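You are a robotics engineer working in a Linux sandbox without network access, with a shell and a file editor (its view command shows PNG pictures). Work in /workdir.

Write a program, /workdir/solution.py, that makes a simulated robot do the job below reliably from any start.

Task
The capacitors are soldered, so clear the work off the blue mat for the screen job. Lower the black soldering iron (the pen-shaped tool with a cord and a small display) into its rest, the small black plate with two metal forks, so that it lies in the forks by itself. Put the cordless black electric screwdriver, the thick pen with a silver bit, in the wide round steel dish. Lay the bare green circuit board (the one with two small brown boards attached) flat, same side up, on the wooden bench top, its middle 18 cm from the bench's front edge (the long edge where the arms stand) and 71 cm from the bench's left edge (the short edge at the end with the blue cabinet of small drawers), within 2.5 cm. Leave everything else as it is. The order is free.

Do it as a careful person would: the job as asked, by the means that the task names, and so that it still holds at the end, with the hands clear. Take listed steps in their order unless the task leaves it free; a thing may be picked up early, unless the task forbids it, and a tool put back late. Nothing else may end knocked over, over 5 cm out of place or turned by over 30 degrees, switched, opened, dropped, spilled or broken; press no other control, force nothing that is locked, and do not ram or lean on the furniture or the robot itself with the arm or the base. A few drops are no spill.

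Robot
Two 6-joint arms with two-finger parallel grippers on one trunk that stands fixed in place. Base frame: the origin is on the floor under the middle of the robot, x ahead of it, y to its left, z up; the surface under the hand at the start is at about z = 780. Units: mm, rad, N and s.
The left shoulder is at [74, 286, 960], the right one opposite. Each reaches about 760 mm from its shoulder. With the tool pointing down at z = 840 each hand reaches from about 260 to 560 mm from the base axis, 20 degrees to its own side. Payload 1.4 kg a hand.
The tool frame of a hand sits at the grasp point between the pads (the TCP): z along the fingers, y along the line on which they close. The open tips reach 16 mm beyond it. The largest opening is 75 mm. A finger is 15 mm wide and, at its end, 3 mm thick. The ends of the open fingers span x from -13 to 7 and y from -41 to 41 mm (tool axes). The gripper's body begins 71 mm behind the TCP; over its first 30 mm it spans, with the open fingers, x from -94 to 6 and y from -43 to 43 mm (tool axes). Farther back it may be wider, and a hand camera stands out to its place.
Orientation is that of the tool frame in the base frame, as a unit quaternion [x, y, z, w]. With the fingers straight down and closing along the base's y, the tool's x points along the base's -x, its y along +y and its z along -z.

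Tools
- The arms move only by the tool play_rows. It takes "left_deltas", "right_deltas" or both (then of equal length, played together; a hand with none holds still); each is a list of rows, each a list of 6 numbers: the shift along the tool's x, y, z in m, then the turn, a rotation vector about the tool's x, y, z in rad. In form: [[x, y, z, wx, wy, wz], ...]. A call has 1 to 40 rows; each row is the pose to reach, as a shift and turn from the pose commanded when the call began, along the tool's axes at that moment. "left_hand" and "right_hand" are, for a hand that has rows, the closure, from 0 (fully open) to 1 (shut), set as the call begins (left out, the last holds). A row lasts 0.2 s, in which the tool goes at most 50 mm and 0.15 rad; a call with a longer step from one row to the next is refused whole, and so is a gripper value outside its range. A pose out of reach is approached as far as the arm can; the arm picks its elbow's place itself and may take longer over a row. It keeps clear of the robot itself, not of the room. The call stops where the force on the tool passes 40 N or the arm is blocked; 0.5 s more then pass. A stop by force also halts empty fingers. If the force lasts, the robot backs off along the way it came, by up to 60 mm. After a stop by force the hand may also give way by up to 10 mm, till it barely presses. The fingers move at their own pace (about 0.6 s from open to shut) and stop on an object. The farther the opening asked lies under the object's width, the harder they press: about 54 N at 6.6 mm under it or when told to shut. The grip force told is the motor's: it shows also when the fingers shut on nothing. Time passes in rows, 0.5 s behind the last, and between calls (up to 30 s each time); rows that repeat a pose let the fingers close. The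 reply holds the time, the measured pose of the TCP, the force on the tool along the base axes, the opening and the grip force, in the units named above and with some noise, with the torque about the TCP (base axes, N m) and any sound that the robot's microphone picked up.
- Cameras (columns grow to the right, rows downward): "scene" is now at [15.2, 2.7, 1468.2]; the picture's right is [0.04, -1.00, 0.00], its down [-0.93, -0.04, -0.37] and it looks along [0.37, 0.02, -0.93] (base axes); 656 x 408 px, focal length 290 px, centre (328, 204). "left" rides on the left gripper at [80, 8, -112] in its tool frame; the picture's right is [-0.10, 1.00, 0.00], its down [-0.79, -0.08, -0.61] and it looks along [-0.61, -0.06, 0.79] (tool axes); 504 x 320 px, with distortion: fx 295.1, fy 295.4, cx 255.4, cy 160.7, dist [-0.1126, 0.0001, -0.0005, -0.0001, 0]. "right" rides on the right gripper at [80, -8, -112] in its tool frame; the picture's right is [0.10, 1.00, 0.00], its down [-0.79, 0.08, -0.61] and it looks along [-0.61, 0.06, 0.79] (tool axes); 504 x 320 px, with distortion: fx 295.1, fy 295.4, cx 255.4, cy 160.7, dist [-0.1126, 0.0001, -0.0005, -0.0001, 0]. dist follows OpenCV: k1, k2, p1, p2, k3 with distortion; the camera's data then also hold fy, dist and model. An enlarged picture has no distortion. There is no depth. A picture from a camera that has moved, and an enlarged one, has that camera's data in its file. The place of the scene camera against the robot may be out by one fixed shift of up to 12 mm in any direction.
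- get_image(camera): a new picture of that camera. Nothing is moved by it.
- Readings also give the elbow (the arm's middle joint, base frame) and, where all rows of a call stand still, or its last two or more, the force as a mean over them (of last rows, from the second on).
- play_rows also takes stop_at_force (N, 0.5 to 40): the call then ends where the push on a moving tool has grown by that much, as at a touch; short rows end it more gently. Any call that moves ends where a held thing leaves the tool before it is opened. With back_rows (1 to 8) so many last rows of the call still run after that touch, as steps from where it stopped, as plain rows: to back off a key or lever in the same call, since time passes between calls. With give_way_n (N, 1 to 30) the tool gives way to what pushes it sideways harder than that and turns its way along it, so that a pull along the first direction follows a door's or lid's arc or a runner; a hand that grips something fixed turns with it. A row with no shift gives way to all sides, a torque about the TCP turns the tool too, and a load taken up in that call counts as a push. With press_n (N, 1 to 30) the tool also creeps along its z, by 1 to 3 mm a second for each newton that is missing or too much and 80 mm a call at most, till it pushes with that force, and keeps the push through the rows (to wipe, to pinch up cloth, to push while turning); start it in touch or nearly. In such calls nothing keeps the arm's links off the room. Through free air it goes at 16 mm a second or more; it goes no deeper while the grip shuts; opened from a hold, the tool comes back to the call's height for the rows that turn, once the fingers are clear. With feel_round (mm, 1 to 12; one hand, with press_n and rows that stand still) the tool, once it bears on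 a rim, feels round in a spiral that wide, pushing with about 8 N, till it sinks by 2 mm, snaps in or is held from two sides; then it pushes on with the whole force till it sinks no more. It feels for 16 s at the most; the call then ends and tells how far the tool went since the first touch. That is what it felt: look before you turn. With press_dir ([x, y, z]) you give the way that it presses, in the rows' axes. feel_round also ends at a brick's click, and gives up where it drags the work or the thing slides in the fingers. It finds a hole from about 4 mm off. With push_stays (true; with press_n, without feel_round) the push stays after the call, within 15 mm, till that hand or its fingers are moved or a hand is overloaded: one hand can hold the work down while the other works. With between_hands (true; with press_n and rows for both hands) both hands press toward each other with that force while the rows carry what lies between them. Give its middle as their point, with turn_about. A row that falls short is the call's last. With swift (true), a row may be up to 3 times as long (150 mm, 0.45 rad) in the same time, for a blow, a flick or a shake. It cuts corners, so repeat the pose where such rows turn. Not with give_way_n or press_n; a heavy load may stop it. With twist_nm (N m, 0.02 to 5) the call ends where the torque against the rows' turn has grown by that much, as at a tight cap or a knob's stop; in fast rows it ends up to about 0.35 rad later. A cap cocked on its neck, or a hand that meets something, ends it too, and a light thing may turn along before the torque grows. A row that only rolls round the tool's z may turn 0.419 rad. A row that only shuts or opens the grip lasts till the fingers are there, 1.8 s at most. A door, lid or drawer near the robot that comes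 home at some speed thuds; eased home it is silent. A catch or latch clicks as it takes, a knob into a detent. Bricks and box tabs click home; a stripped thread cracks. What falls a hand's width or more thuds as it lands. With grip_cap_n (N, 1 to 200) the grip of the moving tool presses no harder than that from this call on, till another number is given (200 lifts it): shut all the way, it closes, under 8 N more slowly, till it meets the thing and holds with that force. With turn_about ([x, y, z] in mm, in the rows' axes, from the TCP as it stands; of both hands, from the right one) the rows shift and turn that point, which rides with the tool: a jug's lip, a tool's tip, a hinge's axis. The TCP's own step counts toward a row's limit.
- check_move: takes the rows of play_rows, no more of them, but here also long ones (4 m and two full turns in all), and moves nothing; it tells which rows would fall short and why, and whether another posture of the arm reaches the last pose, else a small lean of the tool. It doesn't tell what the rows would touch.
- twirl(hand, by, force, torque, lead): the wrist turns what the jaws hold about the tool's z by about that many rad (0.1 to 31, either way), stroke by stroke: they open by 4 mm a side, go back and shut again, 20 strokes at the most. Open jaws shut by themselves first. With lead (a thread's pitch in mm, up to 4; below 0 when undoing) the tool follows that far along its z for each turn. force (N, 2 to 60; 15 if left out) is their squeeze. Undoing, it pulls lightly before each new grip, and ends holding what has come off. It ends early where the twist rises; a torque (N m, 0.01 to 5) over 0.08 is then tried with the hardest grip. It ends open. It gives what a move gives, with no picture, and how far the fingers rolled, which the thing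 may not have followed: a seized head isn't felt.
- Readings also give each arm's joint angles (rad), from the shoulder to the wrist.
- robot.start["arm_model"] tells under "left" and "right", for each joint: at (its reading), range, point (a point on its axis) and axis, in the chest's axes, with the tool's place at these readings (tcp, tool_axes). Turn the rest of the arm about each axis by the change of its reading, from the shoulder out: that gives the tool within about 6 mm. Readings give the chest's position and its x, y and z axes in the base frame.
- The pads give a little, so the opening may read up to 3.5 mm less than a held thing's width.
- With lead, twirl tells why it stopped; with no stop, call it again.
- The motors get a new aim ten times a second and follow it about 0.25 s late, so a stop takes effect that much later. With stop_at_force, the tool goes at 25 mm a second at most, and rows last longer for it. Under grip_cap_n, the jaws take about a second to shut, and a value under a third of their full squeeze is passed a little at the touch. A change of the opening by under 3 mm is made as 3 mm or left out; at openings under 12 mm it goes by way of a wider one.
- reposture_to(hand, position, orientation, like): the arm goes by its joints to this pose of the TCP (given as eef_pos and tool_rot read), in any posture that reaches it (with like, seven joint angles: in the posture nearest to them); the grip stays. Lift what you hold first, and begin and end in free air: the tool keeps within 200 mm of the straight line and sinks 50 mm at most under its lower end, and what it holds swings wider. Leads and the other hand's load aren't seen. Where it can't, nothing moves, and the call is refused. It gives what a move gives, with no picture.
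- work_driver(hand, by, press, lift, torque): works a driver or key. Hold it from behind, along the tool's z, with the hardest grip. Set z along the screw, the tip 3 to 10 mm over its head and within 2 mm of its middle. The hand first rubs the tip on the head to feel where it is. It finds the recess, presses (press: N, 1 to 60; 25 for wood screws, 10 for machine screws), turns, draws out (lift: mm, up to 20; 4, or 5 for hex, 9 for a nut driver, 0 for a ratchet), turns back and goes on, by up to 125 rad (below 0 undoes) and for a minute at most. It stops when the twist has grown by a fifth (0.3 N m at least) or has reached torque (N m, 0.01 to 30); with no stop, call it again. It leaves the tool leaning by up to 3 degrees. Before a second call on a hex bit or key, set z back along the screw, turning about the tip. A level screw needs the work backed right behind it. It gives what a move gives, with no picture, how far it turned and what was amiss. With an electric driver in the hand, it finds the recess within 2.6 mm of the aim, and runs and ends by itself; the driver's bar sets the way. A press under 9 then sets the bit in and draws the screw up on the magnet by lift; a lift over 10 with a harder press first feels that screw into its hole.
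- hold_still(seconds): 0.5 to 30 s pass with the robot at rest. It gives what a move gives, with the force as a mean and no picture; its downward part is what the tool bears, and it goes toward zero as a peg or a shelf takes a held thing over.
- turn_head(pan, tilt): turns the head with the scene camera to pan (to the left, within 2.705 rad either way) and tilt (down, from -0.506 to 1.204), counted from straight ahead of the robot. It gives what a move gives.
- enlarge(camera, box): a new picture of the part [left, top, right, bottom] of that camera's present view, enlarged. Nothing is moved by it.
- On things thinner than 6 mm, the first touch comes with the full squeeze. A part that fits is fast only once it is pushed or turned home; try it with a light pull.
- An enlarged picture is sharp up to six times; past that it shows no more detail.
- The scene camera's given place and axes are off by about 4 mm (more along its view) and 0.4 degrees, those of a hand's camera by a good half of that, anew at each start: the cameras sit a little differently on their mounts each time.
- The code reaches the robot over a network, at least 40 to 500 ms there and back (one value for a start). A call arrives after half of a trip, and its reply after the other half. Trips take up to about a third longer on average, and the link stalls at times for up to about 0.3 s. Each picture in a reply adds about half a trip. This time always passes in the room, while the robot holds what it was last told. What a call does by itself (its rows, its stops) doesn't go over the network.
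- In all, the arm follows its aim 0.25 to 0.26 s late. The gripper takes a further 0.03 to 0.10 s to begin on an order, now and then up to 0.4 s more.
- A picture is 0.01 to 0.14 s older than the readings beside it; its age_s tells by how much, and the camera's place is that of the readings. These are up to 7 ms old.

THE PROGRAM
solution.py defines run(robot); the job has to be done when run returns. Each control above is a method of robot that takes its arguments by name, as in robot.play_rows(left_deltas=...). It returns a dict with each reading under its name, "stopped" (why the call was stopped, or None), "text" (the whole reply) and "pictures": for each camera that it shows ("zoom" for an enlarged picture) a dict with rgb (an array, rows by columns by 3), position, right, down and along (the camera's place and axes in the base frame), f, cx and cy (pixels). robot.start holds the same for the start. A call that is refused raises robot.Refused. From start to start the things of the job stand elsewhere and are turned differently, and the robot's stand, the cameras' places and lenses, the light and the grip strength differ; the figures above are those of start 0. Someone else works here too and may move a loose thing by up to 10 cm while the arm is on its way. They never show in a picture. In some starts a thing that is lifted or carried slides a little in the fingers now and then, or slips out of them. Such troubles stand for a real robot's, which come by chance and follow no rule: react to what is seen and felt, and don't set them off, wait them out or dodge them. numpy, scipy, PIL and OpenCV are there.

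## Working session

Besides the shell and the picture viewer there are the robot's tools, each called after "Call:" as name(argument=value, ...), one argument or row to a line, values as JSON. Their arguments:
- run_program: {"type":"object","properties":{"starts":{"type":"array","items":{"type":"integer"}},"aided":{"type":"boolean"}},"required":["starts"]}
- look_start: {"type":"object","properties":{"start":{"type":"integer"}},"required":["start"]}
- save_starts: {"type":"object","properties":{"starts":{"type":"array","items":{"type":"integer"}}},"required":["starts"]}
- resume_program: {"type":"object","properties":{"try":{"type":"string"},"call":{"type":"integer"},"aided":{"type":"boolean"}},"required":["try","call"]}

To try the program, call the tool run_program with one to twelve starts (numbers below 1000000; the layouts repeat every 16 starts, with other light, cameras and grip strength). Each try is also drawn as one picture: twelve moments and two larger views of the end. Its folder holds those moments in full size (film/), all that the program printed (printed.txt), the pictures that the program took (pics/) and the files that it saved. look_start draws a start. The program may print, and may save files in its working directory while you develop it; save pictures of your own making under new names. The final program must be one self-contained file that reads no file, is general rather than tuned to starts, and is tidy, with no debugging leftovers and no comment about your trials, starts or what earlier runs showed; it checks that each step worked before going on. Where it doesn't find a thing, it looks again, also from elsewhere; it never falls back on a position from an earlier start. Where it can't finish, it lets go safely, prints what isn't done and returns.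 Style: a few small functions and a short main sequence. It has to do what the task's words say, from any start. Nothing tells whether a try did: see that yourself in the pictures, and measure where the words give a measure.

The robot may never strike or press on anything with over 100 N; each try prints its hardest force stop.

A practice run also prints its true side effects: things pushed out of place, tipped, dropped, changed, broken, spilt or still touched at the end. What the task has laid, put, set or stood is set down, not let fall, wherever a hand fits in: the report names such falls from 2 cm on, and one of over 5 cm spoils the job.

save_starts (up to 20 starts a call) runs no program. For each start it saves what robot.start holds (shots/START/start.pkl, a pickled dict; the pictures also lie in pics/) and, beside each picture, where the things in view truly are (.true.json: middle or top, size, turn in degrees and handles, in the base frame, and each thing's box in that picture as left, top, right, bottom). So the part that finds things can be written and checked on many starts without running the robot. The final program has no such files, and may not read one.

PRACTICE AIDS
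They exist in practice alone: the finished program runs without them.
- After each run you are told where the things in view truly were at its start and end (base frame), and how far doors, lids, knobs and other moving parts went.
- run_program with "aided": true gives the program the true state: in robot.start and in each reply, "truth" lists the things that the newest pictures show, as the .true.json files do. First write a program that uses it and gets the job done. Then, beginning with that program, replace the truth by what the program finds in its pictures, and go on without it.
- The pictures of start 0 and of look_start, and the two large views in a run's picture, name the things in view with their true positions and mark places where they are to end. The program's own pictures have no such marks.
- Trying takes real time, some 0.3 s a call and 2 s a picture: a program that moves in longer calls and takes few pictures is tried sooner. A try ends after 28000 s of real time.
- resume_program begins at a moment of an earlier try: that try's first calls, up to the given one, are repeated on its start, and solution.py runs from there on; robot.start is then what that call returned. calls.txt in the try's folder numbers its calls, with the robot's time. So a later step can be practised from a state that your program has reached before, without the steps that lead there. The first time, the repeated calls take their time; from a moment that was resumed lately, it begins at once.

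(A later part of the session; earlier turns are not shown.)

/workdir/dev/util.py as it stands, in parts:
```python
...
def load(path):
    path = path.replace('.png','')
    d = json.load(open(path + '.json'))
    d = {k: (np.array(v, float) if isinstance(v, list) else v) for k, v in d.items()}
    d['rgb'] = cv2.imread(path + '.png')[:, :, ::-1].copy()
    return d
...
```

View /workdir/v/a.png

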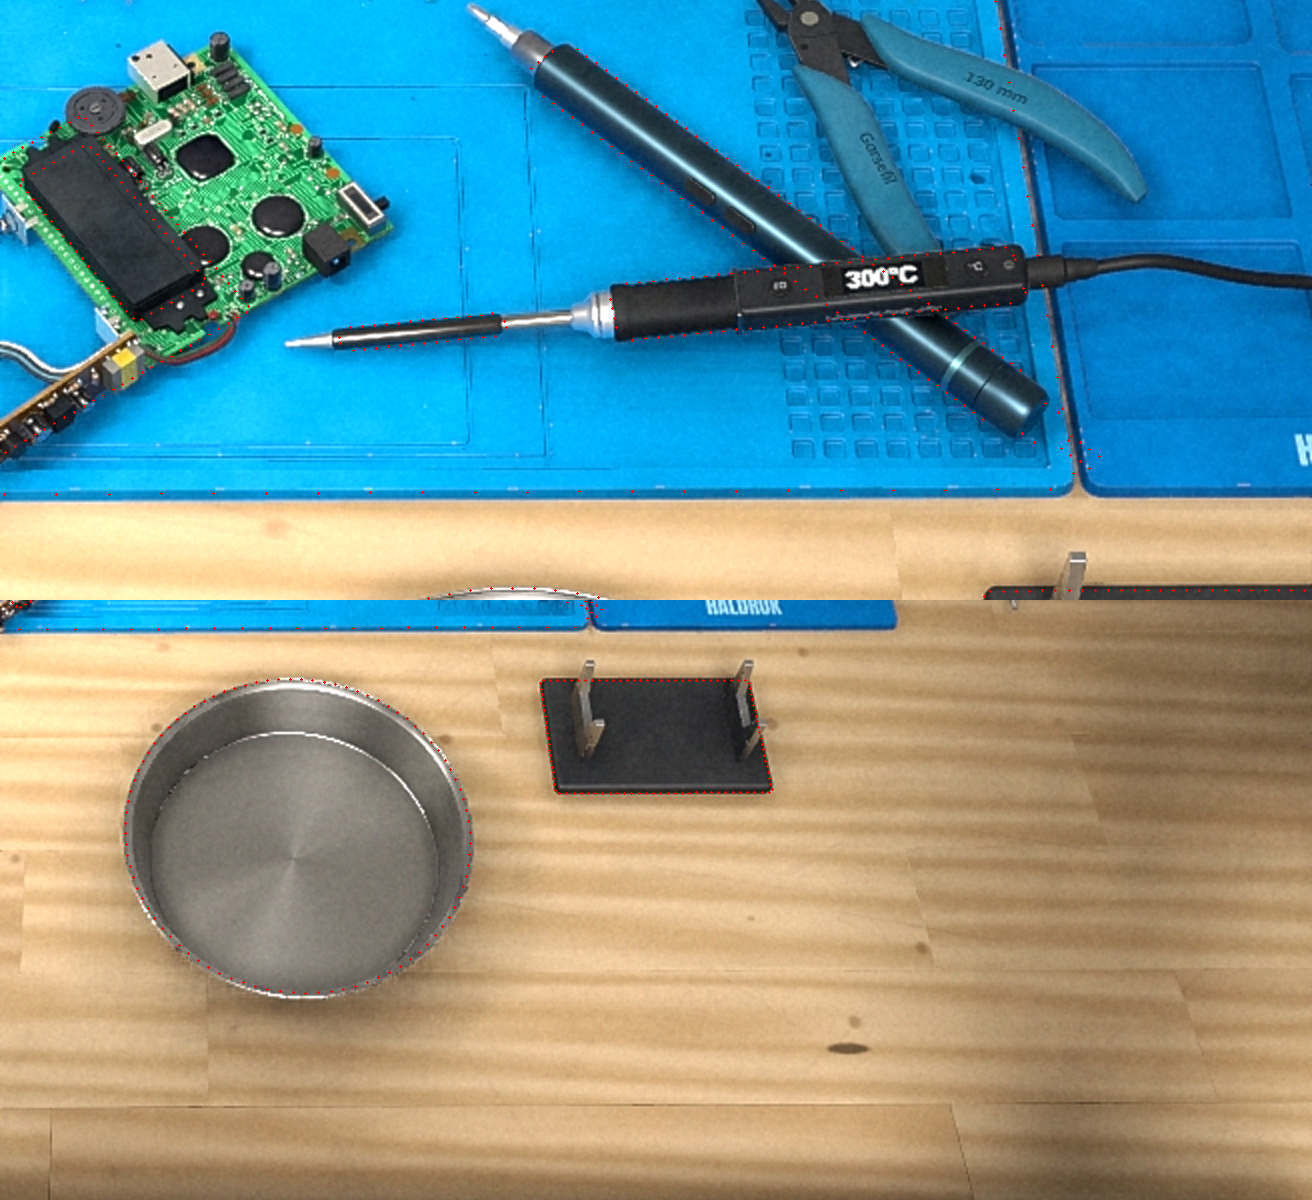

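```bash
cd /workdir && ls -la . dev src v | head -100 && cat src/1_see.py
```

```text
.:
total 44
drwxr-xr-x  9 agent agent 4096 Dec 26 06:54 .
drwxr-xr-x 22 root  root  4096 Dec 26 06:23 ..
drwxr-xr-x  2 agent agent 4096 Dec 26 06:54 dev
drwxr-xr-x  2 agent agent 4096 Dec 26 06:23 pics
drwxr-xr-x 18 agent agent 4096 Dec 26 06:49 runs
drwxr-xr-x 18 agent agent 4096 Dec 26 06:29 shots
-rw-r--r--  1 agent agent 3858 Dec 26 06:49 solution.py
drwxr-xr-x  2 agent agent 4096 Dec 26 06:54 src
drwxr-xr-x  3 agent agent 4096 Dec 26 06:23 start0
drwxr-xr-x  2 agent agent 4096 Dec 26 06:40 v

dev:
total 48
drwxr-xr-x 2 agent agent 4096 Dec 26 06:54 .
drwxr-xr-x 9 agent agent 4096 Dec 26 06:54 ..
-rw-r--r-- 1 agent agent 1895 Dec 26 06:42 base.py
-rw-r--r-- 1 agent agent 2104 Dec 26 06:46 camerr.py
-rw-r--r-- 1 agent agent  952 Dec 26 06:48 fing.py
-rw-r--r-- 1 agent agent 2442 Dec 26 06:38 kin.py
-rw-r--r-- 1 agent agent 1130 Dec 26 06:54 off.py
-rw-r--r-- 1 agent agent 4934 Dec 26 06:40 reg.py
-rw-r--r-- 1 agent agent  640 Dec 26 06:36 sheet.py
-rw-r--r-- 1 agent agent 1106 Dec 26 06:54 t1.py
-rw-r--r-- 1 agent agent 2248 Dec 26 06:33 util.py

src:
total 24
drwxr-xr-x 2 agent agent  4096 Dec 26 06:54 .
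drwxr-xr-x 9 agent agent  4096 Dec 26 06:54 ..
-rw-r--r-- 1 agent agent 12739 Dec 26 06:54 1_see.py

v:
total 12192
drwxr-xr-x 2 agent agent    4096 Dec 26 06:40 .
drwxr-xr-x 9 agent agent    4096 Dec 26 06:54 ..
-rw-r--r-- 1 agent agent 2009486 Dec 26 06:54 a.png
-rw-r--r-- 1 agent agent 1321468 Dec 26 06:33 b.png
-rw-r--r-- 1 agent agent  967345 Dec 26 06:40 r_000_left.png
-rw-r--r-- 1 agent agent  902299 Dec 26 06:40 r_000_right.png
-rw-r--r-- 1 agent agent  700889 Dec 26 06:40 r_008_right.png
-rw-r--r-- 1 agent agent  715000 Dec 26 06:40 r_010_right.png
-rw-r--r-- 1 agent agent  487459 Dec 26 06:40 r_013_right.png
-rw-r--r-- 1 agent agent  413071 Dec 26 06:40 r_015_right.png
-rw-r--r-- 1 agent agent  776092 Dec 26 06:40 r_019_right.png
-rw-r--r-- 1 agent agent  435937 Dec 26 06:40 r_021_right.png
-rw-r--r-- 1 agent agent  647274 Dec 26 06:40 r_025_right.png
-rw-r--r-- 1 agent agent  679689 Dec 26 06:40 r_029_left.png
-rw-r--r-- 1 agent agent  658596 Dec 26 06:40 r_031_left.png
-rw-r--r-- 1 agent agent  663581 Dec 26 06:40 r_033_left.png
-rw-r--r-- 1 agent agent  658047 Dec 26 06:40 r_036_left.png
-rw-r--r-- 1 agent agent  404593 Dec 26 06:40 r_040_left.png
"""Clears the blue mat: iron into its rest, screwdriver into the dish, circuit board onto the bench.

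The scene camera's pictures are laid out as a plan of the bench.  Things are found by fitting their
outlines to pictures, and a hand learns where it truly is by matching its own picture to the plan.
Lengths are in mm, angles in degrees, poses are 4 x 4 matrices in the base frame.
"""
import itertools

import cv2
import numpy as np
from scipy.optimize import least_squares
from scipy.spatial.transform import Rotation

TOP = 780.0                        # height of the bench top
BENCH_THICKNESS = 40.0
MAT_TOP = TOP + 2.0
FROM_FRONT, FROM_LEFT = 180.0, 710.0
WOOD = np.array([195.0, 162.0, 120.0])    # pictures are balanced so that the bench has this colour


class Trouble(Exception):
    """A step did not work; the message tells why."""


# ---------------------------------------------------------------- poses

def pose(xyz=(0, 0, 0), yaw=0.0, pitch=0.0, roll=0.0):
    return rigid(Rotation.from_euler("ZYX", [yaw, pitch, roll], degrees=True).as_matrix(), xyz)


def rigid(axes, xyz):
    result = np.eye(4)
    result[:3, :3], result[:3, 3] = axes, xyz
    return result


def place(frame, points):
    return np.asarray(points, float) @ frame[:3, :3].T + frame[:3, 3]


def shifted(frame, shift):
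    return pose(shift) @ frame


def twisted(frame, twist):
    """The frame, shifted by twist[:3] and turned about its origin by twist[3:] (rad, base axes)."""
    return rigid(Rotation.from_rotvec(twist[3:]).as_matrix() @ frame[:3, :3], frame[:3, 3] + twist[:3])


def twist_to(frame, goal):
    turn = Rotation.from_matrix(goal[:3, :3] @ frame[:3, :3].T).as_rotvec()
    return np.r_[goal[:3, 3] - frame[:3, 3], turn]


def yaw_of(frame):
    return np.degrees(np.arctan2(frame[1, 0], frame[0, 0]))


def unit(vectors):
    return vectors / np.linalg.norm(vectors, axis=-1, keepdims=True)


inverse, norm = np.linalg.inv, np.linalg.norm


# ---------------------------------------------------------------- pictures

def camera_pose(picture):
    axes = np.array([picture["right"], picture["down"], picture["along"]]).T
    return rigid(Rotation.from_matrix(axes).as_matrix(), picture["position"])


def white_balance(picture):
    """The gains that give the bench its usual colour in this camera."""
    rgb = cv2.GaussianBlur(picture["rgb"], (0, 0), 2).reshape(-1, 3).astype(float)
    r, g, b = rgb.T
    return WOOD / np.median(rgb[(r - b > 0.17 * r) & (r - b < 0.6 * r) & (r > 0.97 * g) & (r > 70)], axis=0)


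class View:
    """A picture with the pose of its camera; `hidden` marks the pixels that the hand covers."""

    def __init__(self, picture, gains, camera):
        self.rgb = (picture["rgb"] * gains).astype(np.float32)
        self.hidden = np.zeros(self.rgb.shape[:2], np.uint8)
        self.camera = camera
        self.focal = np.array([picture["f"], picture.get("fy", picture["f"])])
        self.centre = np.array([picture["cx"], picture["cy"]]) - 0.5
        self.bend = picture["dist"][0] if "dist" in picture else 0.0

    def pixels(self, points):
        local = place(inverse(self.camera), points)
        flat = local[..., :2] / np.maximum(local[..., 2:], 1e-3)
        square = np.minimum((flat ** 2).sum(-1, keepdims=True), 2.5)
        return flat * (1 + self.bend * square) * self.focal + self.centre

    def colours(self, points, blur=0.0):
        """The colours at a grid of points, and which of the points are in view."""
        at = self.pixels(points).clip(-9, 9999).astype(np.float32)
        rgb = cv2.GaussianBlur(self.rgb, (0, 0), blur) if blur else self.rgb
        seen = cv2.remap(self.hidden, at, None, cv2.INTER_NEAREST, borderValue=1) == 0
        return cv2.remap(rgb, at, None, cv2.INTER_LINEAR, borderMode=cv2.BORDER_REPLICATE), seen


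def grid(xs, ys, step, z):
    x, y = np.meshgrid(np.arange(*xs, step), np.arange(*ys, step), indexing="ij")
    return np.dstack([x, y, np.full(x.shape, z)])


def from_above(views, points, blur=0.0):
    """The views laid onto a level grid of points, and which of the points any of them shows."""
    plan, known = np.zeros(points.shape, np.float32), np.zeros(points.shape[:2], bool)
    for view in views:
        rgb, seen = view.colours(points, blur)
        plan[seen] = rgb[seen]
        known |= seen
    return plan, known


def cues(rgb):
    """How dark, blue, green and colourless each colour is; a clear edge is a step of about one."""
    r, g, b = np.moveaxis(rgb, -1, 0)
    bright = rgb.max(-1)
    return np.stack([np.clip((170 - bright) / 120, 0, 1), np.clip((b - r) / 170, 0, 1),
                     np.clip((g - np.maximum(r, b)) / 70, -0.5, 0.5),
                     1 - np.clip(np.abs(r - b) / (0.33 * bright + 15), 0, 1)], -1)


DARK, BLUE, GREEN, GREY = range(4)


def is_wood(rgb):
    r, g, b = np.moveaxis(rgb, -1, 0)
    return (r - b > 0.2 * r) & (r - b < 0.6 * r) & (r > g) & (r > 45)


# ---------------------------------------------------------------- outlines of things

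def edge(start, end, cue, radius=0.0, outward=None):
    """Probes along an edge whose outside lies to the right: point, outward direction, radius, cue."""
    start, end = np.array(start, float), np.array(end, float)
    count = int(np.clip(norm(end - start) / 3, 2, 30))
    points = start + np.outer((np.arange(count) + 0.5) / count, end - start)
    outward = np.cross(end - start, [0, 0, 1]) if outward is None else np.array(outward, float)
    return np.c_[points, np.tile([*unit(outward), radius, cue], (count, 1))]


def rod(start, end, radius, cue):
    """Both sides of a round piece that lies along x."""
    return np.vstack([edge((start, 0, 0), (end, 0, 0), cue, radius), edge((end, 0, 0), (start, 0, 0), cue, radius)])


def plate(xs, ys, z, cue):
    corners = [(xs[0], ys[0], z), (xs[1], ys[0], z), (xs[1], ys[1], z), (xs[0], ys[1], z)]
    return [edge(corners[i - 1], corners[i], cue) for i in range(4)]


def disc(radius, z, cue):
    angle = np.radians(np.arange(0, 360, 4))
    outward = np.c_[np.cos(angle), np.sin(angle), 0 * angle]
    return [np.c_[outward * radius + [0, 0, z], outward, np.tile([0, cue], (len(angle), 1))]]


class Shape:
    """A thing's outline in parts, each of which has to show; `height` is that of its origin at rest."""

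    def __init__(self, name, height, parts, turns=360):
        self.name, self.height, self.turns = name, height, turns
        probes = np.vstack(parts)
        self.points, self.outward, self.radius = probes[:, :3], probes[:, 3:6], probes[:, 6]
        self.cue = probes[:, 7].astype(int)
        self.part = np.repeat(np.arange(len(parts)), [len(part) for part in parts])

    def outline(self, frame, view):
        """Where the view should show the probes, and their outward directions across its line of sight."""
        points, outward = place(frame, self.points), self.outward @ frame[:3, :3].T
        across = unit(np.cross(frame[:3, 0], points - view.camera[:3, 3]))
        across *= np.sign((across * outward).sum(1, keepdims=True))
        outward = np.where(self.radius[:, None] > 0, across, outward)
        return points + outward * self.radius[:, None], outward


def end_face(x, half, direction, cue):
    return edge((x, -half * direction, 0), (x, half * direction, 0), cue)


IRON = Shape("soldering iron", TOP + 15, [
    rod(-92, -51, 3, DARK),
    np.vstack([rod(-18, 88, 7.5, DARK), end_face(-93.5, 2, -1, DARK), end_face(-49.5, 2, 1, DARK),
               end_face(-20.5, 6, -1, DARK), edge((89.5, 4, 0), (89.5, 7, 0), DARK), edge((89.5, -7, 0), (89.5, -4, 0), DARK)])])
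SCREWDRIVER = Shape("screwdriver", TOP + 10, [
    np.vstack([rod(-104, -92, 2, GREY), rod(-89, -81, 5, GREY)]),
    rod(-74, -25, 8, DARK), np.vstack([rod(-25, 85, 8, DARK), end_face(90, 6, 1, DARK)])])
BOARD = Shape("circuit board", TOP + 7, [
    np.vstack(plate((-35, 45), (-41, 41), 0, GREEN)), np.vstack(plate((-29, -6), (-29, 29), 4, DARK))])
REST = Shape("iron's rest", TOP, [np.vstack(plate((-50, 50), (-30, 30), 3, DARK))], turns=180)
DISH = Shape("steel dish", TOP, disc(74, 42, GREY), turns=1)
MAT = Shape("blue mat", TOP + 3, plate((-151.5, 151.5), (-204, 204), 0, BLUE), turns=180)

LEVEL = np.array([20, 20, 0.01, 0.01, 0.01, 10])     # slack of a fit: x, y, z, then turns about them
RAISED = np.array([20, 20, 15, 0.01, 10, 10])


def find_edges(shape, frame, view, reach):
    """For each probe the pixel of the best step within reach, its strength, and whether it is in view."""
    points, outward = shape.outline(frame, view)
    steps = np.arange(-reach - 2, reach + 2.01, 0.25)
    line = points[:, None] + steps[:, None] * outward[:, None]
    rgb, seen = view.colours(line)
    profile = cues(rgb)[np.arange(len(points)), :, shape.cue]
    kernel = np.sin(np.linspace(-np.pi, np.pi, 17))
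    drop = -np.lib.stride_tricks.sliding_window_view(profile, 17, axis=1) @ (2 * kernel / np.abs(kernel).sum())
    best = (drop * (1 - 0.3 * (steps[8:-8] / reach) ** 2)).argmax(1)
    rows = np.arange(len(points))
    at = view.pixels(line[rows, best + 8])
    along = view.pixels(points + np.cross(outward, np.where(shape.radius[:, None] > 0, np.cross(outward, frame[:3, 0]), frame[:3, 2]))) - view.pixels(points)
    normal = unit(along[:, ::-1] * [1, -1] + 1e-9)
    normal *= (norm(points - view.camera[:3, 3], axis=1) / view.focal[0])[:, None]
    return at, normal, drop[rows, best], seen.all(1)


def fit(shape, guess, views, slack, reach=8.0):
    """The pose near the guess that fits the views best, and the share of the outline that each view bears out."""
    def posed(change):
        return guess @ twisted(np.eye(4), np.r_[change[:3], np.radians(change[3:])])

    def misses(change):
        frame = posed(change)
        return [((view.pixels(shape.outline(frame, view)[0]) - at) * normal).sum(1)
                for view, (at, normal, _, _) in zip(views, found)]

    change = np.zeros(6)
    for span in (reach, reach / 2 + 1, 2.5):
        found = [find_edges(shape, posed(change), view, span) for view in views]
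        weights = [seen * np.clip(drop / 0.4 - 0.25, 0, 1) for _, _, drop, seen in found]
        change = least_squares(lambda c: np.concatenate([*map(np.multiply, misses(c), weights), c / slack]),
                               change, loss="cauchy", f_scale=span / 4, x_scale=np.minimum(slack, 1), max_nfev=15).x
    shares = []
    for miss, (_, _, drop, seen) in zip(misses(change), found):
        good = seen & (drop > 0.2) & (np.abs(miss) < 1.8)
        parts = [shape.part == part for part in np.unique(shape.part)]
        shown = [good[part].sum() / seen[part].sum() for part in parts if seen[part].mean() > 0.3]
        shares.append(min(shown) if shown and seen.mean() > 0.25 else np.nan)
    return posed(change), np.array(shares)


def candidates(shape, views, xs=(150, 850), ys=(-480, 480), step=2.0, count=4):
    """The level poses at which the shape's outline shows most strongly."""
    points = grid(xs, ys, step, shape.height + shape.points[:, 2].mean())
    plan, known = from_above(views, points, 1.0)
    maps = cv2.GaussianBlur(cues(plan), (0, 0), 0.8)
    maps[~known] = 0
    used = np.unique(shape.cue)
    half = int(norm(shape.points[:, :2], axis=1).max() / step) + 8
    padded = cv2.copyMakeBorder(np.ascontiguousarray(maps[..., used]), *[half] * 4, cv2.BORDER_REPLICATE)
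    best, best_yaw = np.full(known.shape, -np.inf), np.zeros(known.shape)
    for yaw in range(0, shape.turns, 3):
        stencil = np.zeros((2 * half + 1, 2 * half + 1, len(used)), np.float32)
        for depth, sign in ((-3.5, 1), (3.5, -1)):
            out = np.where(shape.radius > 0, np.maximum(shape.radius + depth, 0), depth)
            cells = np.round(place(pose(yaw=yaw), shape.points + shape.outward * out[:, None]) / step).astype(int) + half
            np.add.at(stencil, (cells[:, 0], cells[:, 1], np.searchsorted(used, shape.cue)), sign)
        score = cv2.matchTemplate(padded, stencil, cv2.TM_CCORR)
        best_yaw[score > best] = yaw
        best = np.maximum(best, score)
    peaks = np.argwhere((best == cv2.dilate(best, np.ones((9, 9)))) & known)
    peaks = sorted(map(tuple, peaks), key=lambda peak: -best[peak])[:count]
    return [pose([*points[peak][:2], shape.height], best_yaw[peak]) for peak in peaks]


def search(shape, views, slack=LEVEL, **where):
    """The best fit of the shape anywhere in the views, and the share of its outline that shows."""
    fits = [fit(shape, turned, views, slack) for guess in candidates(shape, views, **where)
            for turned in ([guess, guess @ pose((10, 0, 0), 180)] if shape is SCREWDRIVER else [guess])]
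    frame, shares = max(fits, key=lambda found: np.nan_to_num(found[1]).max())
    return frame, np.nan_to_num(shares).max()
```

```bash
cd /workdir && for f in dev/base.py dev/kin.py dev/util.py dev/reg.py dev/off.py dev/t1.py dev/sheet.py; do echo "=== $f"; cat $f; done
```

```text
=== dev/base.py
import numpy as np, cv2, pickle
from scipy.spatial.transform import Rotation as Rot

def down(yaw):
    return Rot.from_euler('z', yaw) * Rot.from_quat([0, 1, 0, 0])

class Arm:
    def __init__(s, robot, side):
        s.robot, s.side = robot, side
        s.take(robot.start)
    def take(s, r):
        s.r = r
        s.p = np.array(r[s.side + '_eef_pos'], float)
        s.R = Rot.from_quat(r[s.side + '_tool_rot'])
        return r
    def rows(s, p, R, step=40., turn=0.13, hold=1):
        d = s.R.inv().apply(np.asarray(p, float) - s.p)
        w = (s.R.inv() * R).as_rotvec()
        n = int(max(1, np.ceil(np.linalg.norm(d) / step), np.ceil(np.linalg.norm(w) / turn)))
        rows = [list(np.r_[d / 1000, w] * (i + 1) / n) for i in range(n)]
        return [[float(x) for x in r] for r in rows + rows[-1:] * hold]
    def go(s, p, R=None, hand=None, step=40., hold=1, **kw):
        R = s.R if R is None else R
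        kw[s.side + '_deltas'] = s.rows(p, R, step, hold=hold)
        if hand is not None: kw[s.side + '_hand'] = hand
        r = s.take(s.robot.play_rows(**kw))
        print(s.side, 'go', np.round(p, 1), '->', s.p, np.round(np.degrees((s.R * R.inv()).as_rotvec()), 1), 'F', r[s.side + '_wrist_force'], 'gap', r[s.side + '_finger_gap'], 'q', r[s.side+'_joint angles'], r['stopped'], list(r.get('pictures', {})))
        return r

def tool(yaw, pitch=0, roll=0):
    return Rot.from_euler('ZXY', [yaw, roll, -pitch], degrees=True) * Rot.from_quat([0, 1, 0, 0])

def project(c, P):
    q = (np.asarray(P, float) - c['position']) @ np.array([c['right'], c['down'], c['along']]).T
    return q[:2] / q[2] * c['f'] + [c['cx'], c['cy']]

def zoom(robot, c, P, k):
    u, v = project(c, P); w, h = 656 / k, 408 / k
    l, t = np.clip(u - w / 2, 0, 656 - w), np.clip(v - h / 2, 0, 408 - h)
    return robot.enlarge(camera='scene', box=[int(l), int(t), int(l + w), int(t + h)])
=== dev/kin.py
import numpy as np, pickle
from scipy.spatial.transform import Rotation as Rot
s=pickle.load(open('/workdir/shots/0/start.pkl','rb'))
J=[0,1,3,4,5,6]
class Kin:
    def __init__(k, side):
        m=s['arm_model'][side]; k.chest=np.array(s['chest position'])
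        k.at=np.array(m['at'])[J]; k.rng=np.array(m['range'])[J]; k.pt=np.array(m['point'])[J]+k.chest; k.ax=np.array(m['axis'])[J]
        k.tcp=np.array(m['tcp'])+k.chest; k.R=np.array(m['tool_axes']).T
    def fk(k,q):
        R=np.eye(3); t=np.zeros(3); A=[];P=[]
        Rs=Rot.from_rotvec(k.ax*(q-k.at)[:,None]).as_matrix()
        for i in range(6):
            A.append(R@k.ax[i]); P.append(R@k.pt[i]+t)
            t=t+R@(k.pt[i]-Rs[i]@k.pt[i]); R=R@Rs[i]
        p=R@k.tcp+t; A=np.array(A)
        return p,R@k.R,np.vstack([np.cross(A,p-np.array(P)).T,A.T*300])
    def ik(k,p,R):
        q=np.array([0.2,0.6,1.2,1.2,1.57,0.])
        for _ in range(40):
            pp,RR,Jm=k.fk(q)
            e=np.r_[p-pp,Rot.from_matrix(R@RR.T).as_rotvec()*300]
            if np.abs(e).max()<0.3: break
            d=np.linalg.solve(Jm.T@Jm+25*np.eye(6),Jm.T@e)
            q=q+d*min(1,0.4/np.abs(d).max())
        return q,np.abs(e).max()
def tool(yaw,pitch=0,roll=0):
    return (Rot.from_euler('ZXY',[yaw,roll,-pitch],degrees=True)*Rot.from_quat([0,1,0,0])).as_matrix()
if __name__=='__main__':
    np.set_printoptions(precision=2,suppress=True,linewidth=200)
    K={a:Kin(a) for a in ['left','right']}
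    print(K['right'].fk(np.array([0.445, 1.141, 0.553, 1.354, 1.564, -0.976]))[0])
    def ok(q,e): return e<1 and q[2]>0.6 and abs(q[3])<1.49 and abs(q[5])<2.0 and 0.1<q[4]<3.0
    for off in [(0,0),(0,50),(0,100),(50,0)]:
        print('offset',off)
        for name,P,yaws in [('iron',(519,-122,803),[90,-90]),('sd',(545,-131,797),[45,-135]),('board',(553,47,804),[35,-145,-55,125])]:
            for side in K:
                for yaw in yaws:
                    for roll in [0,10,-10,20,-20]:
                        for pitch in sorted(range(-50,51,5),key=abs):
                            res=[K[side].ik(np.array(P)+[off[0],off[1],dz],tool(yaw,pitch,roll)) for dz in (0,50)]
                            if all(ok(*r) for r in res):
                                print('  ',name,side,'yaw',yaw,'roll',roll,'pitch',pitch,res[0][0],res[1][0][2:4]); break
                        else: continue
                        if pitch==0 or name!='iron' and abs(pitch)<30: break
=== dev/util.py
import numpy as np, cv2, json, glob
def load(path):
    path = path.replace('.png','')
    d = json.load(open(path + '.json'))
    d = {k: (np.array(v, float) if isinstance(v, list) else v) for k, v in d.items()}
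    d['rgb'] = cv2.imread(path + '.png')[:, :, ::-1].copy()
    return d
def proj(c, P):
    q = (np.asarray(P, float) - c['position']) @ np.array([c['right'], c['down'], c['along']]).T
    x, y = q[..., 0] / q[..., 2], q[..., 1] / q[..., 2]
    if 'dist' in c:
        k1, k2, p1, p2, _ = c['dist']; r2 = x*x + y*y; g = 1 + k1*r2 + k2*r2*r2
        x, y = x*g + 2*p1*x*y + p2*(r2+2*x*x), y*g + p1*(r2+2*y*y) + 2*p2*x*y
    return np.stack([c['f'] * x + c['cx'], c.get('fy', c['f']) * y + c['cy']], -1)
def ray(c, uv):
    uv = np.asarray(uv, float)
    x, y = (uv[..., 0] - c['cx']) / c['f'], (uv[..., 1] - c['cy']) / c.get('fy', c['f'])
    if 'dist' in c:
        x0, y0 = x, y
        for _ in range(20):
            r2 = x*x+y*y; g = 1 + c['dist'][0]*r2 + c['dist'][1]*r2*r2
            x, y = x0/g, y0/g
    return np.stack([x, y, np.ones_like(x)], -1) @ np.array([c['right'], c['down'], c['along']])
def hit(c, uv, z):
    d = ray(c, uv)
    return c['position'] + d * ((z - c['position'][2]) / d[..., 2])[..., None]
def ortho(c, centre, yaw, w, h, z, res=0.25, grid=10):
    a = np.radians(yaw); ex = np.array([np.cos(a), np.sin(a)]); ey = np.array([-np.sin(a), np.cos(a)])
    u, v = np.meshgrid(np.arange(-w/2, w/2, res), -np.arange(-h/2, h/2, res))
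    P = np.zeros(u.shape + (3,)); P[..., :2] = np.array(centre[:2]) + u[..., None]*ex + v[..., None]*ey; P[..., 2] = z
    m = proj(c, P).astype(np.float32)
    im = cv2.remap(c['rgb'], m[..., 0], m[..., 1], cv2.INTER_CUBIC)[:, :, ::-1].copy()
    if grid:
        for t in range(-int(w/2)//grid*grid, int(w/2)+1, grid):
            x = int((t + w/2)/res); cv2.line(im, (x, 0), (x, 8), (0, 0, 255)); cv2.putText(im, str(t), (x-8, 20), 0, 0.33, (0, 255, 255))
            for s in range(-int(h/2)//grid*grid, int(h/2)+1, grid):
                cv2.circle(im, (x, int((h/2 - s)/res)), 1, (0, 0, 255), -1)
        for s in range(-int(h/2)//grid*grid, int(h/2)+1, grid):
            y = int((h/2 - s)/res); cv2.putText(im, str(s), (2, y+4), 0, 0.33, (0, 255, 255))
    return im
=== dev/reg.py
import sys; sys.path.insert(0,'/workdir/dev')
from util import *
from scipy.spatial.transform import Rotation as Rot
TOP=780.
X0,Y0,NX,NY=150.,-450.,660,950
GX,GY=np.meshgrid(X0+np.arange(NX),Y0+np.arange(NY),indexing='ij')
def sample(c,P):
    q=(P-c['position'])@np.array([c['right'],c['down'],c['along']]).T
    m=proj(c,P).astype(np.float32)
    h,w=c['rgb'].shape[:2]
    ok=(q[...,2]>0)&(np.hypot(q[...,0],q[...,1])<1.3*q[...,2])&(m[...,0]>1)&(m[...,0]<w-2)&(m[...,1]>1)&(m[...,1]<h-2)
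    return cv2.remap(c['rgb'],m[...,0],m[...,1],cv2.INTER_LINEAR).astype(np.float32),ok
def classes(im):
    im=cv2.GaussianBlur(im,(0,0),0.7); r,g,b=im[...,0],im[...,1],im[...,2]
    blue=(b-r>0.55*b)&(b>75)&(b>g)
    wood=(r-b>0.10*r)&(r>70)&(r>0.97*g)&(r-b<0.62*r)
    return blue,wood
def mblur(a,m,s):
    return cv2.GaussianBlur(a*m,(0,0),s)/(cv2.GaussianBlur(m,(0,0),s)+1e-3)
def feats(im,ok,s):
    blue,wood=classes(im)
    m=cv2.morphologyEx(((blue|wood)&ok).astype(np.uint8),cv2.MORPH_CLOSE,np.ones((3,3),np.uint8))
    m=cv2.erode(m,np.ones((3,3),np.uint8)).astype(np.float32)
    out=[]
    L=np.log(im[...,1]+im[...,2]+20); C=(im[...,2]-im[...,0])/(im[...,2]+im[...,0]+20)
    for a,floor in((L,0.015),(C,0.05)):
        d=mblur(a,m,s)-mblur(a,m,4*s)
        out.append(d/np.sqrt(mblur(d*d,m,6*s)+floor**2))
    return np.dstack(out),m
class Map:
    def __init__(s,pics):
        P=np.dstack([GX,GY,np.full(GX.shape,TOP+1.5)])
        s.im=np.zeros(GX.shape+(3,),np.float32); s.ok=np.zeros(GX.shape,bool)
        for c in pics:
            im,ok=sample(c,P); s.im[ok]=im[ok]; s.ok|=ok
        s.P=P
        s.F={k:feats(s.im[::k,::k] if k==1 else cv2.GaussianBlur(s.im,(0,0),k*0.4)[::k,::k],s.ok[::k,::k],1.0) for k in (1,2,4)}
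def moved(c,w,t,about):
    R=Rot.from_rotvec(w); c=dict(c)
    for k in('right','down','along'): c[k]=R.apply(c[k])
    c['position']=about+R.apply(c['position']-about)+t
    return c
def register(M,c0,tcp,dbg=None):
    c=c0; 
    # coarse shift search
    k=4; P=M.P[::k,::k]; Fm,mm=M.F[k]
    best=None
    for yaw in (-4,0,4):
        cc=moved(c0,np.radians([0,0,yaw]),0,tcp)
        im,ok=sample(dict(cc,rgb=cv2.GaussianBlur(c0['rgb'],(0,0),1.2)),P); ok&=np.linalg.norm(P-cc['position'],axis=-1)<2.0*(cc['position'][2]-TOP)
        F,m=feats(im,ok,1.0)
        n=12
        sc=cv2.matchTemplate(cv2.copyMakeBorder(Fm*mm[...,None],n,n,n,n,0),F*m[...,None],cv2.TM_CCORR)
        i=np.unravel_index(sc.argmax(),sc.shape)
        if best is None or sc[i]>best[0]: best=(sc[i],cc,(np.array(i)-n)*k)
    c=best[1]; d=best[2]; h=c['position'][2]-TOP
    c=moved(c,np.array([d[1],-d[0],0])/h*0.6,np.r_[d*0.4,0],c['position'])
    for k,its in((4,8),(2,6),(1,4)):
        Fm,mm=M.F[k]; P=M.P[::k,::k]
        near=np.linalg.norm(P-c['position'],axis=-1)<2.2*(c['position'][2]-TOP)
        ii,jj=np.nonzero(near); sl=(slice(ii.min(),ii.max()),slice(jj.min(),jj.max()))
        P,Fm,mm,near=P[sl],Fm[sl],mm[sl],near[sl]
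        rgb=cv2.GaussianBlur(c0['rgb'],(0,0),max(0.3,0.4*k*295/(c['position'][2]-TOP)/1.3))
        for it in range(its):
            im,ok=sample(dict(c,rgb=rgb),P)
            F,m=feats(im,ok&near,1.0)
            m=m*mm
            ncc=mblur((F*Fm).sum(-1),m,8)/np.sqrt(mblur((F*F).sum(-1),m,8)*mblur((Fm*Fm).sum(-1),m,8)+0.01)
            w=m*np.clip(ncc+0.2,0.05,1)**2
            s=m>0; s[1::2]=False
            v=P[s]-c['position']; A=(F+Fm)/2
            gx,gy=np.gradient(A,k,axis=(0,1)); H=np.zeros((6,6)); b=np.zeros(6)
            for ch in range(2):
                g=np.stack([gx[...,ch][s],gy[...,ch][s]],-1); g=np.c_[g,-(g*v[:,:2]).sum(1)/v[:,2]]
                J=np.c_[np.cross(v,g),g]; r=(F-Fm)[...,ch][s]; ww=w[s]/(1+r*r)
                H+=J.T@(J*ww[:,None]); b+=J.T@(r*ww)
            x=np.linalg.solve(H+np.diag([1e3]*3+[0.05]*3),b)*1.5
            c=moved(c,x[:3],x[3:],c['position'])
        score=(ncc*m).sum()/m.sum()
    if dbg: cv2.imwrite(dbg,np.hstack([np.dstack([F[...,0],Fm[...,0],Fm[...,0]])*m[...,None]*60+128,im[...,::-1]]).clip(0,255).astype(np.uint8))
    return c,score,m.sum(),x
def tool_of(c,side):
    sg=1 if side=='left' else -1
    A=np.array([[-0.098*sg,0.9952,0.0],[-0.788,-0.078*sg,-0.611],[-0.608,-0.06*sg,0.7915]])
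    R=Rot.from_matrix(np.array([c['right'],c['down'],c['along']]).T@A)
    return c['position']-R.apply([80,8*sg,-112]),R
if __name__=='__main__':
    import time
    d='runs/004_start0/pics/'
    M=Map([load(d+'005_zoom'),load(d+'004_zoom')] if 0 else [load(f) for f in sorted(glob.glob(d+'*zoom.png'))[:2]][::-1])
    for f in sorted(glob.glob(d+'*t.png')):
        c0=load(f); side='left' if 'left' in f else 'right'
        p0,R0=tool_of(c0,side); t=time.time()
        c,sc,n,x=register(M,c0,p0,'v/r_'+f.split('/')[-1])
        p,R=tool_of(c,side)
        print(f[-13:],p0.round(0),'dp',(p-p0).round(1),'dw',np.degrees((R*R0.inv()).as_rotvec()).round(1),'sc %.2f n %d t %.1f'%(sc,n,time.time()-t),x[3:].round(2))
=== dev/off.py
import sys,json,glob,time,pickle; sys.path.insert(0,'/workdir/dev')
from util import load
for f in sorted(glob.glob('/workdir/src/*.py')): exec(open(f).read())
np.set_printoptions(precision=2,suppress=True,linewidth=200)
STARTS=[0,1,2,3,4,5,6,7,8,9,13,15]
def truth(i): return {t['name']:t for t in json.load(open(f'/workdir/runs/005_start{i}/truth.json'))}
def draw(view,items,k=2,crop=None):
    im=cv2.resize(view.rgb.clip(0,255).astype(np.uint8)[:,:,::-1],None,fx=k,fy=k,interpolation=cv2.INTER_CUBIC)
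    hid=cv2.resize(view.hidden,None,fx=k,fy=k,interpolation=cv2.INTER_NEAREST)
    cv2.drawContours(im,cv2.findContours(hid,cv2.RETR_LIST,cv2.CHAIN_APPROX_SIMPLE)[0],-1,(255,0,255),1)
    for shape,frame in items:
        for p in (view.pixels(shape.outline(frame,view)[0])+0.5)*k-0.5:
            if abs(p).max()<1e4: cv2.circle(im,(int(round(p[0])),int(round(p[1]))),1,(0,0,255),-1)
    return im
def tiles(i,sl=slice(0,4)):
    g=white_balance(load(f'/workdir/runs/005_start{i}/pics/000_scene'))
    return [View(p,g,camera_pose(p)) for p in map(load,sorted(glob.glob(f'/workdir/runs/005_start{i}/pics/*zoom.png'))[sl])]
=== dev/t1.py
exec(open('/workdir/dev/off.py').read())
for i in STARTS[:int(sys.argv[1])]:
    V=tiles(i); T=truth(i); o=np.array(T['green circuit board']['centre'])-[560,37,789]; t=time.time()
    m,s=search(MAT,V,np.array([20,20,20,.01,.01,5]),count=1)
    dz=MAT.height-m[2,3]; sh=np.r_[np.array([622,4])+o[:2]-m[:2,3],dz]
    for v in V: v.camera=shifted(v.camera,sh)
    m=shifted(m,sh); y=(yaw_of(m)+90)%180-90
    for v in V: v.camera=pose(m[:3,3],-y)@pose(-m[:3,3])@v.camera
    line='%2d mat %.2f sh %s'%(i,s,sh.round(1)); items=[(MAT,pose(m[:3,3]))]
    for S,n in((IRON,'soldering iron'),(SCREWDRIVER,'electric screwdriver'),(BOARD,'green circuit board'),(REST,'soldering iron rest'),(DISH,'steel parts dish')):
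        f,s=search(S,V); items.append((S,f))
        line+=' | %s %.0f s%.2f'%((f[:2,3]-T[n]['centre'][:2]).round(1),(yaw_of(f)-T[n]['yaw']+180)%360-180 if S is not DISH else 0,s)
    print(line,'%.0fs'%(time.time()-t))
    if i==0:
        Z=tiles(i,slice(4,7))
        for z in Z: z.camera=V[0].camera
        cv2.imwrite('v/a.png',np.vstack([draw(Z[0],items)[100:700],draw(V[1],items)[:600]]))
=== dev/sheet.py
import sys,cv2,numpy as np,glob,os
def sheet(fs,out,cols=3,scale=1.0):
    ims=[]
    for f in fs:
        im=cv2.imread(f); im=cv2.resize(im,(int(504*scale),int(320*scale)),interpolation=cv2.INTER_CUBIC if im.shape[1]<504*scale else cv2.INTER_AREA)
        cv2.putText(im,f.split('/')[-3][:3]+':'+os.path.basename(f)[:-4] if f.count('/')>1 else f,(3,12),0,0.45,(0,255,255),1); ims.append(im)
    while len(ims)%cols: ims.append(np.zeros_like(ims[0]))
    cv2.imwrite(out,np.vstack([np.hstack(ims[i:i+cols]) for i in range(0,len(ims),cols)]))
if __name__=='__main__':
    sheet(sys.argv[4:],sys.argv[1],int(sys.argv[2]),float(sys.argv[3]))
```

View /workdir/start0/pics/000_scene.png

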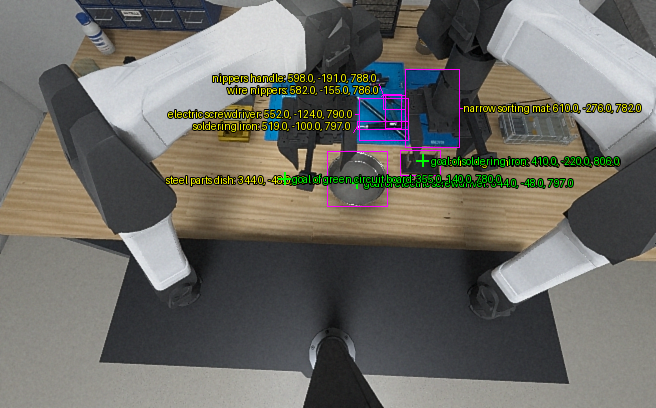

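```bash
cd /workdir && ls runs/005_start0/pics | grep png | tr '\n' ' '; echo; cat runs/005_start0/truth.json | python3 -c "
import json,sys
for t in json.load(sys.stdin): print(t)
" | cut -c1-260; python3 dev/sheet.py v/a.png 3 1.2 $(ls runs/005_start0/pics/*zoom.png | head -7) $(ls runs/005_start0/pics/*scene.png | head -2)
```

```text
000_left.png 000_right.png 000_scene.png 005_scene.png 006_zoom.png 007_zoom.png 008_zoom.png 009_zoom.png 010_zoom.png 011_zoom.png 012_zoom.png 014_scene.png 016_scene.png 017_zoom.png 022_right.png 025_right.png 029_right.png 032_right.png 036_right.png 039_right.png 044_left.png 048_left.png 052_left.png 
{'name': 'soldering iron', 'centre': [519.0, -100.0, 797.0], 'size': [213.0, 15.0, 12.0], 'yaw': -89.0, 'tilt': 10, 'foot_top_z': [776.0, 817.0]}
{'name': 'soldering iron cradle', 'top': [410.0, -220.0, 806.0], 'size': [90.0, 18.0], 'yaw': -90.0}
{'name': 'electric screwdriver', 'centre': [552.0, -124.0, 790.0], 'size': [180.0, 16.0, 16.0], 'yaw': -135.0, 'tilt': 0, 'foot_top_z': [782.0, 798.0]}
{'name': 'steel parts dish', 'centre': [344.0, -48.0, 801.0], 'size': [150.0, 146.0, 42.0], 'yaw': 120.0, 'tilt': 0, 'foot_top_z': [780.0, 822.0]}
{'name': 'green circuit board', 'centre': [560.0, 37.0, 789.0], 'size': [92.0, 93.0, 14.0], 'yaw': -55.0, 'tilt': 0, 'foot_top_z': [782.0, 796.0]}
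{'name': 'workbench front strip', 'top': [305.0, 0.0, 780.0], 'size': [1200.0, 240.0], 'yaw': -90.0}
{'name': 'solder wire dispenser', 'centre': [476.0, 444.0, 788.0], 'size': [130.0, 16.0, 16.0], 'yaw': -87.0, 'tilt': 0, 'foot_top_z': [779.0, 796.0]}
{'name': 'soldering iron rest', 'centre': [410.0, -220.0, 802.0], 'size': [100.0, 60.0, 44.0], 'yaw': -90.0, 'tilt': 0, 'foot_top_z': [780.0, 824.0]}
{'name': 'tester spring contact', 'centre': [476.0, 315.0, 790.0], 'moves': 'slides', 'axis': [0.0, 1.0, 0.0], 'now': -0.0, 'shut_open': [0.0, 2.0]}
{'name': 'tweezers leg', 'centre': [463.0, 642.0, 783.0], 'moves': 'turns', 'axis': [0.0, 0.0, 1.0], 'pivot': [462.0, 688.0, 783.0], 'now': -0.0, 'shut_open': [0.0, 4.0]}
{'name': 'tweezers', 'centre': [468.0, 631.0, 783.0], 'size': [118.0, 4.0, 7.0], 'yaw': -86.0, 'tilt': 0, 'foot_top_z': [780.0, 787.0]}
{'name': 'tester key', 'centre': [495.0, 266.0, 807.0], 'handles': [[495.0, 266.0, 809.0]], 'moves': 'slides', 'axis': [0.0, 0.0, -1.0], 'now': -0.0, 'shut_open': [0.0, 2.0]}
{'name': 'handheld battery drawer', 'centre': [540.0, -482.0, 788.0], 'handles': [[540.0, -455.0, 793.0]], 'moves': 'slides', 'axis': [0.0, 1.0, 0.0], 'now': 0.1, 'shut_open': [0.0, 58.0]}
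{'name': 'handheld back shell', 'centre': [540.0, -550.0, 803.0], 'size': [174.0, 108.0, 46.0], 'yaw': -90.0, 'tilt': 0, 'foot_top_z': [780.0, 826.0]}
{'name': 'parts tester', 'centre': [514.0, 290.0, 793.0], 'size': [84.0, 108.0, 26.0], 'yaw': -90.0, 'tilt': 0, 'foot_top_z': [780.0, 806.0]}
{'name': 'board brush', 'centre': [515.0, 687.0, 788.0], 'size': [135.0, 10.0, 17.0], 'yaw': -90.0, 'tilt': 0, 'foot_top_z': [780.0, 797.0]}
```

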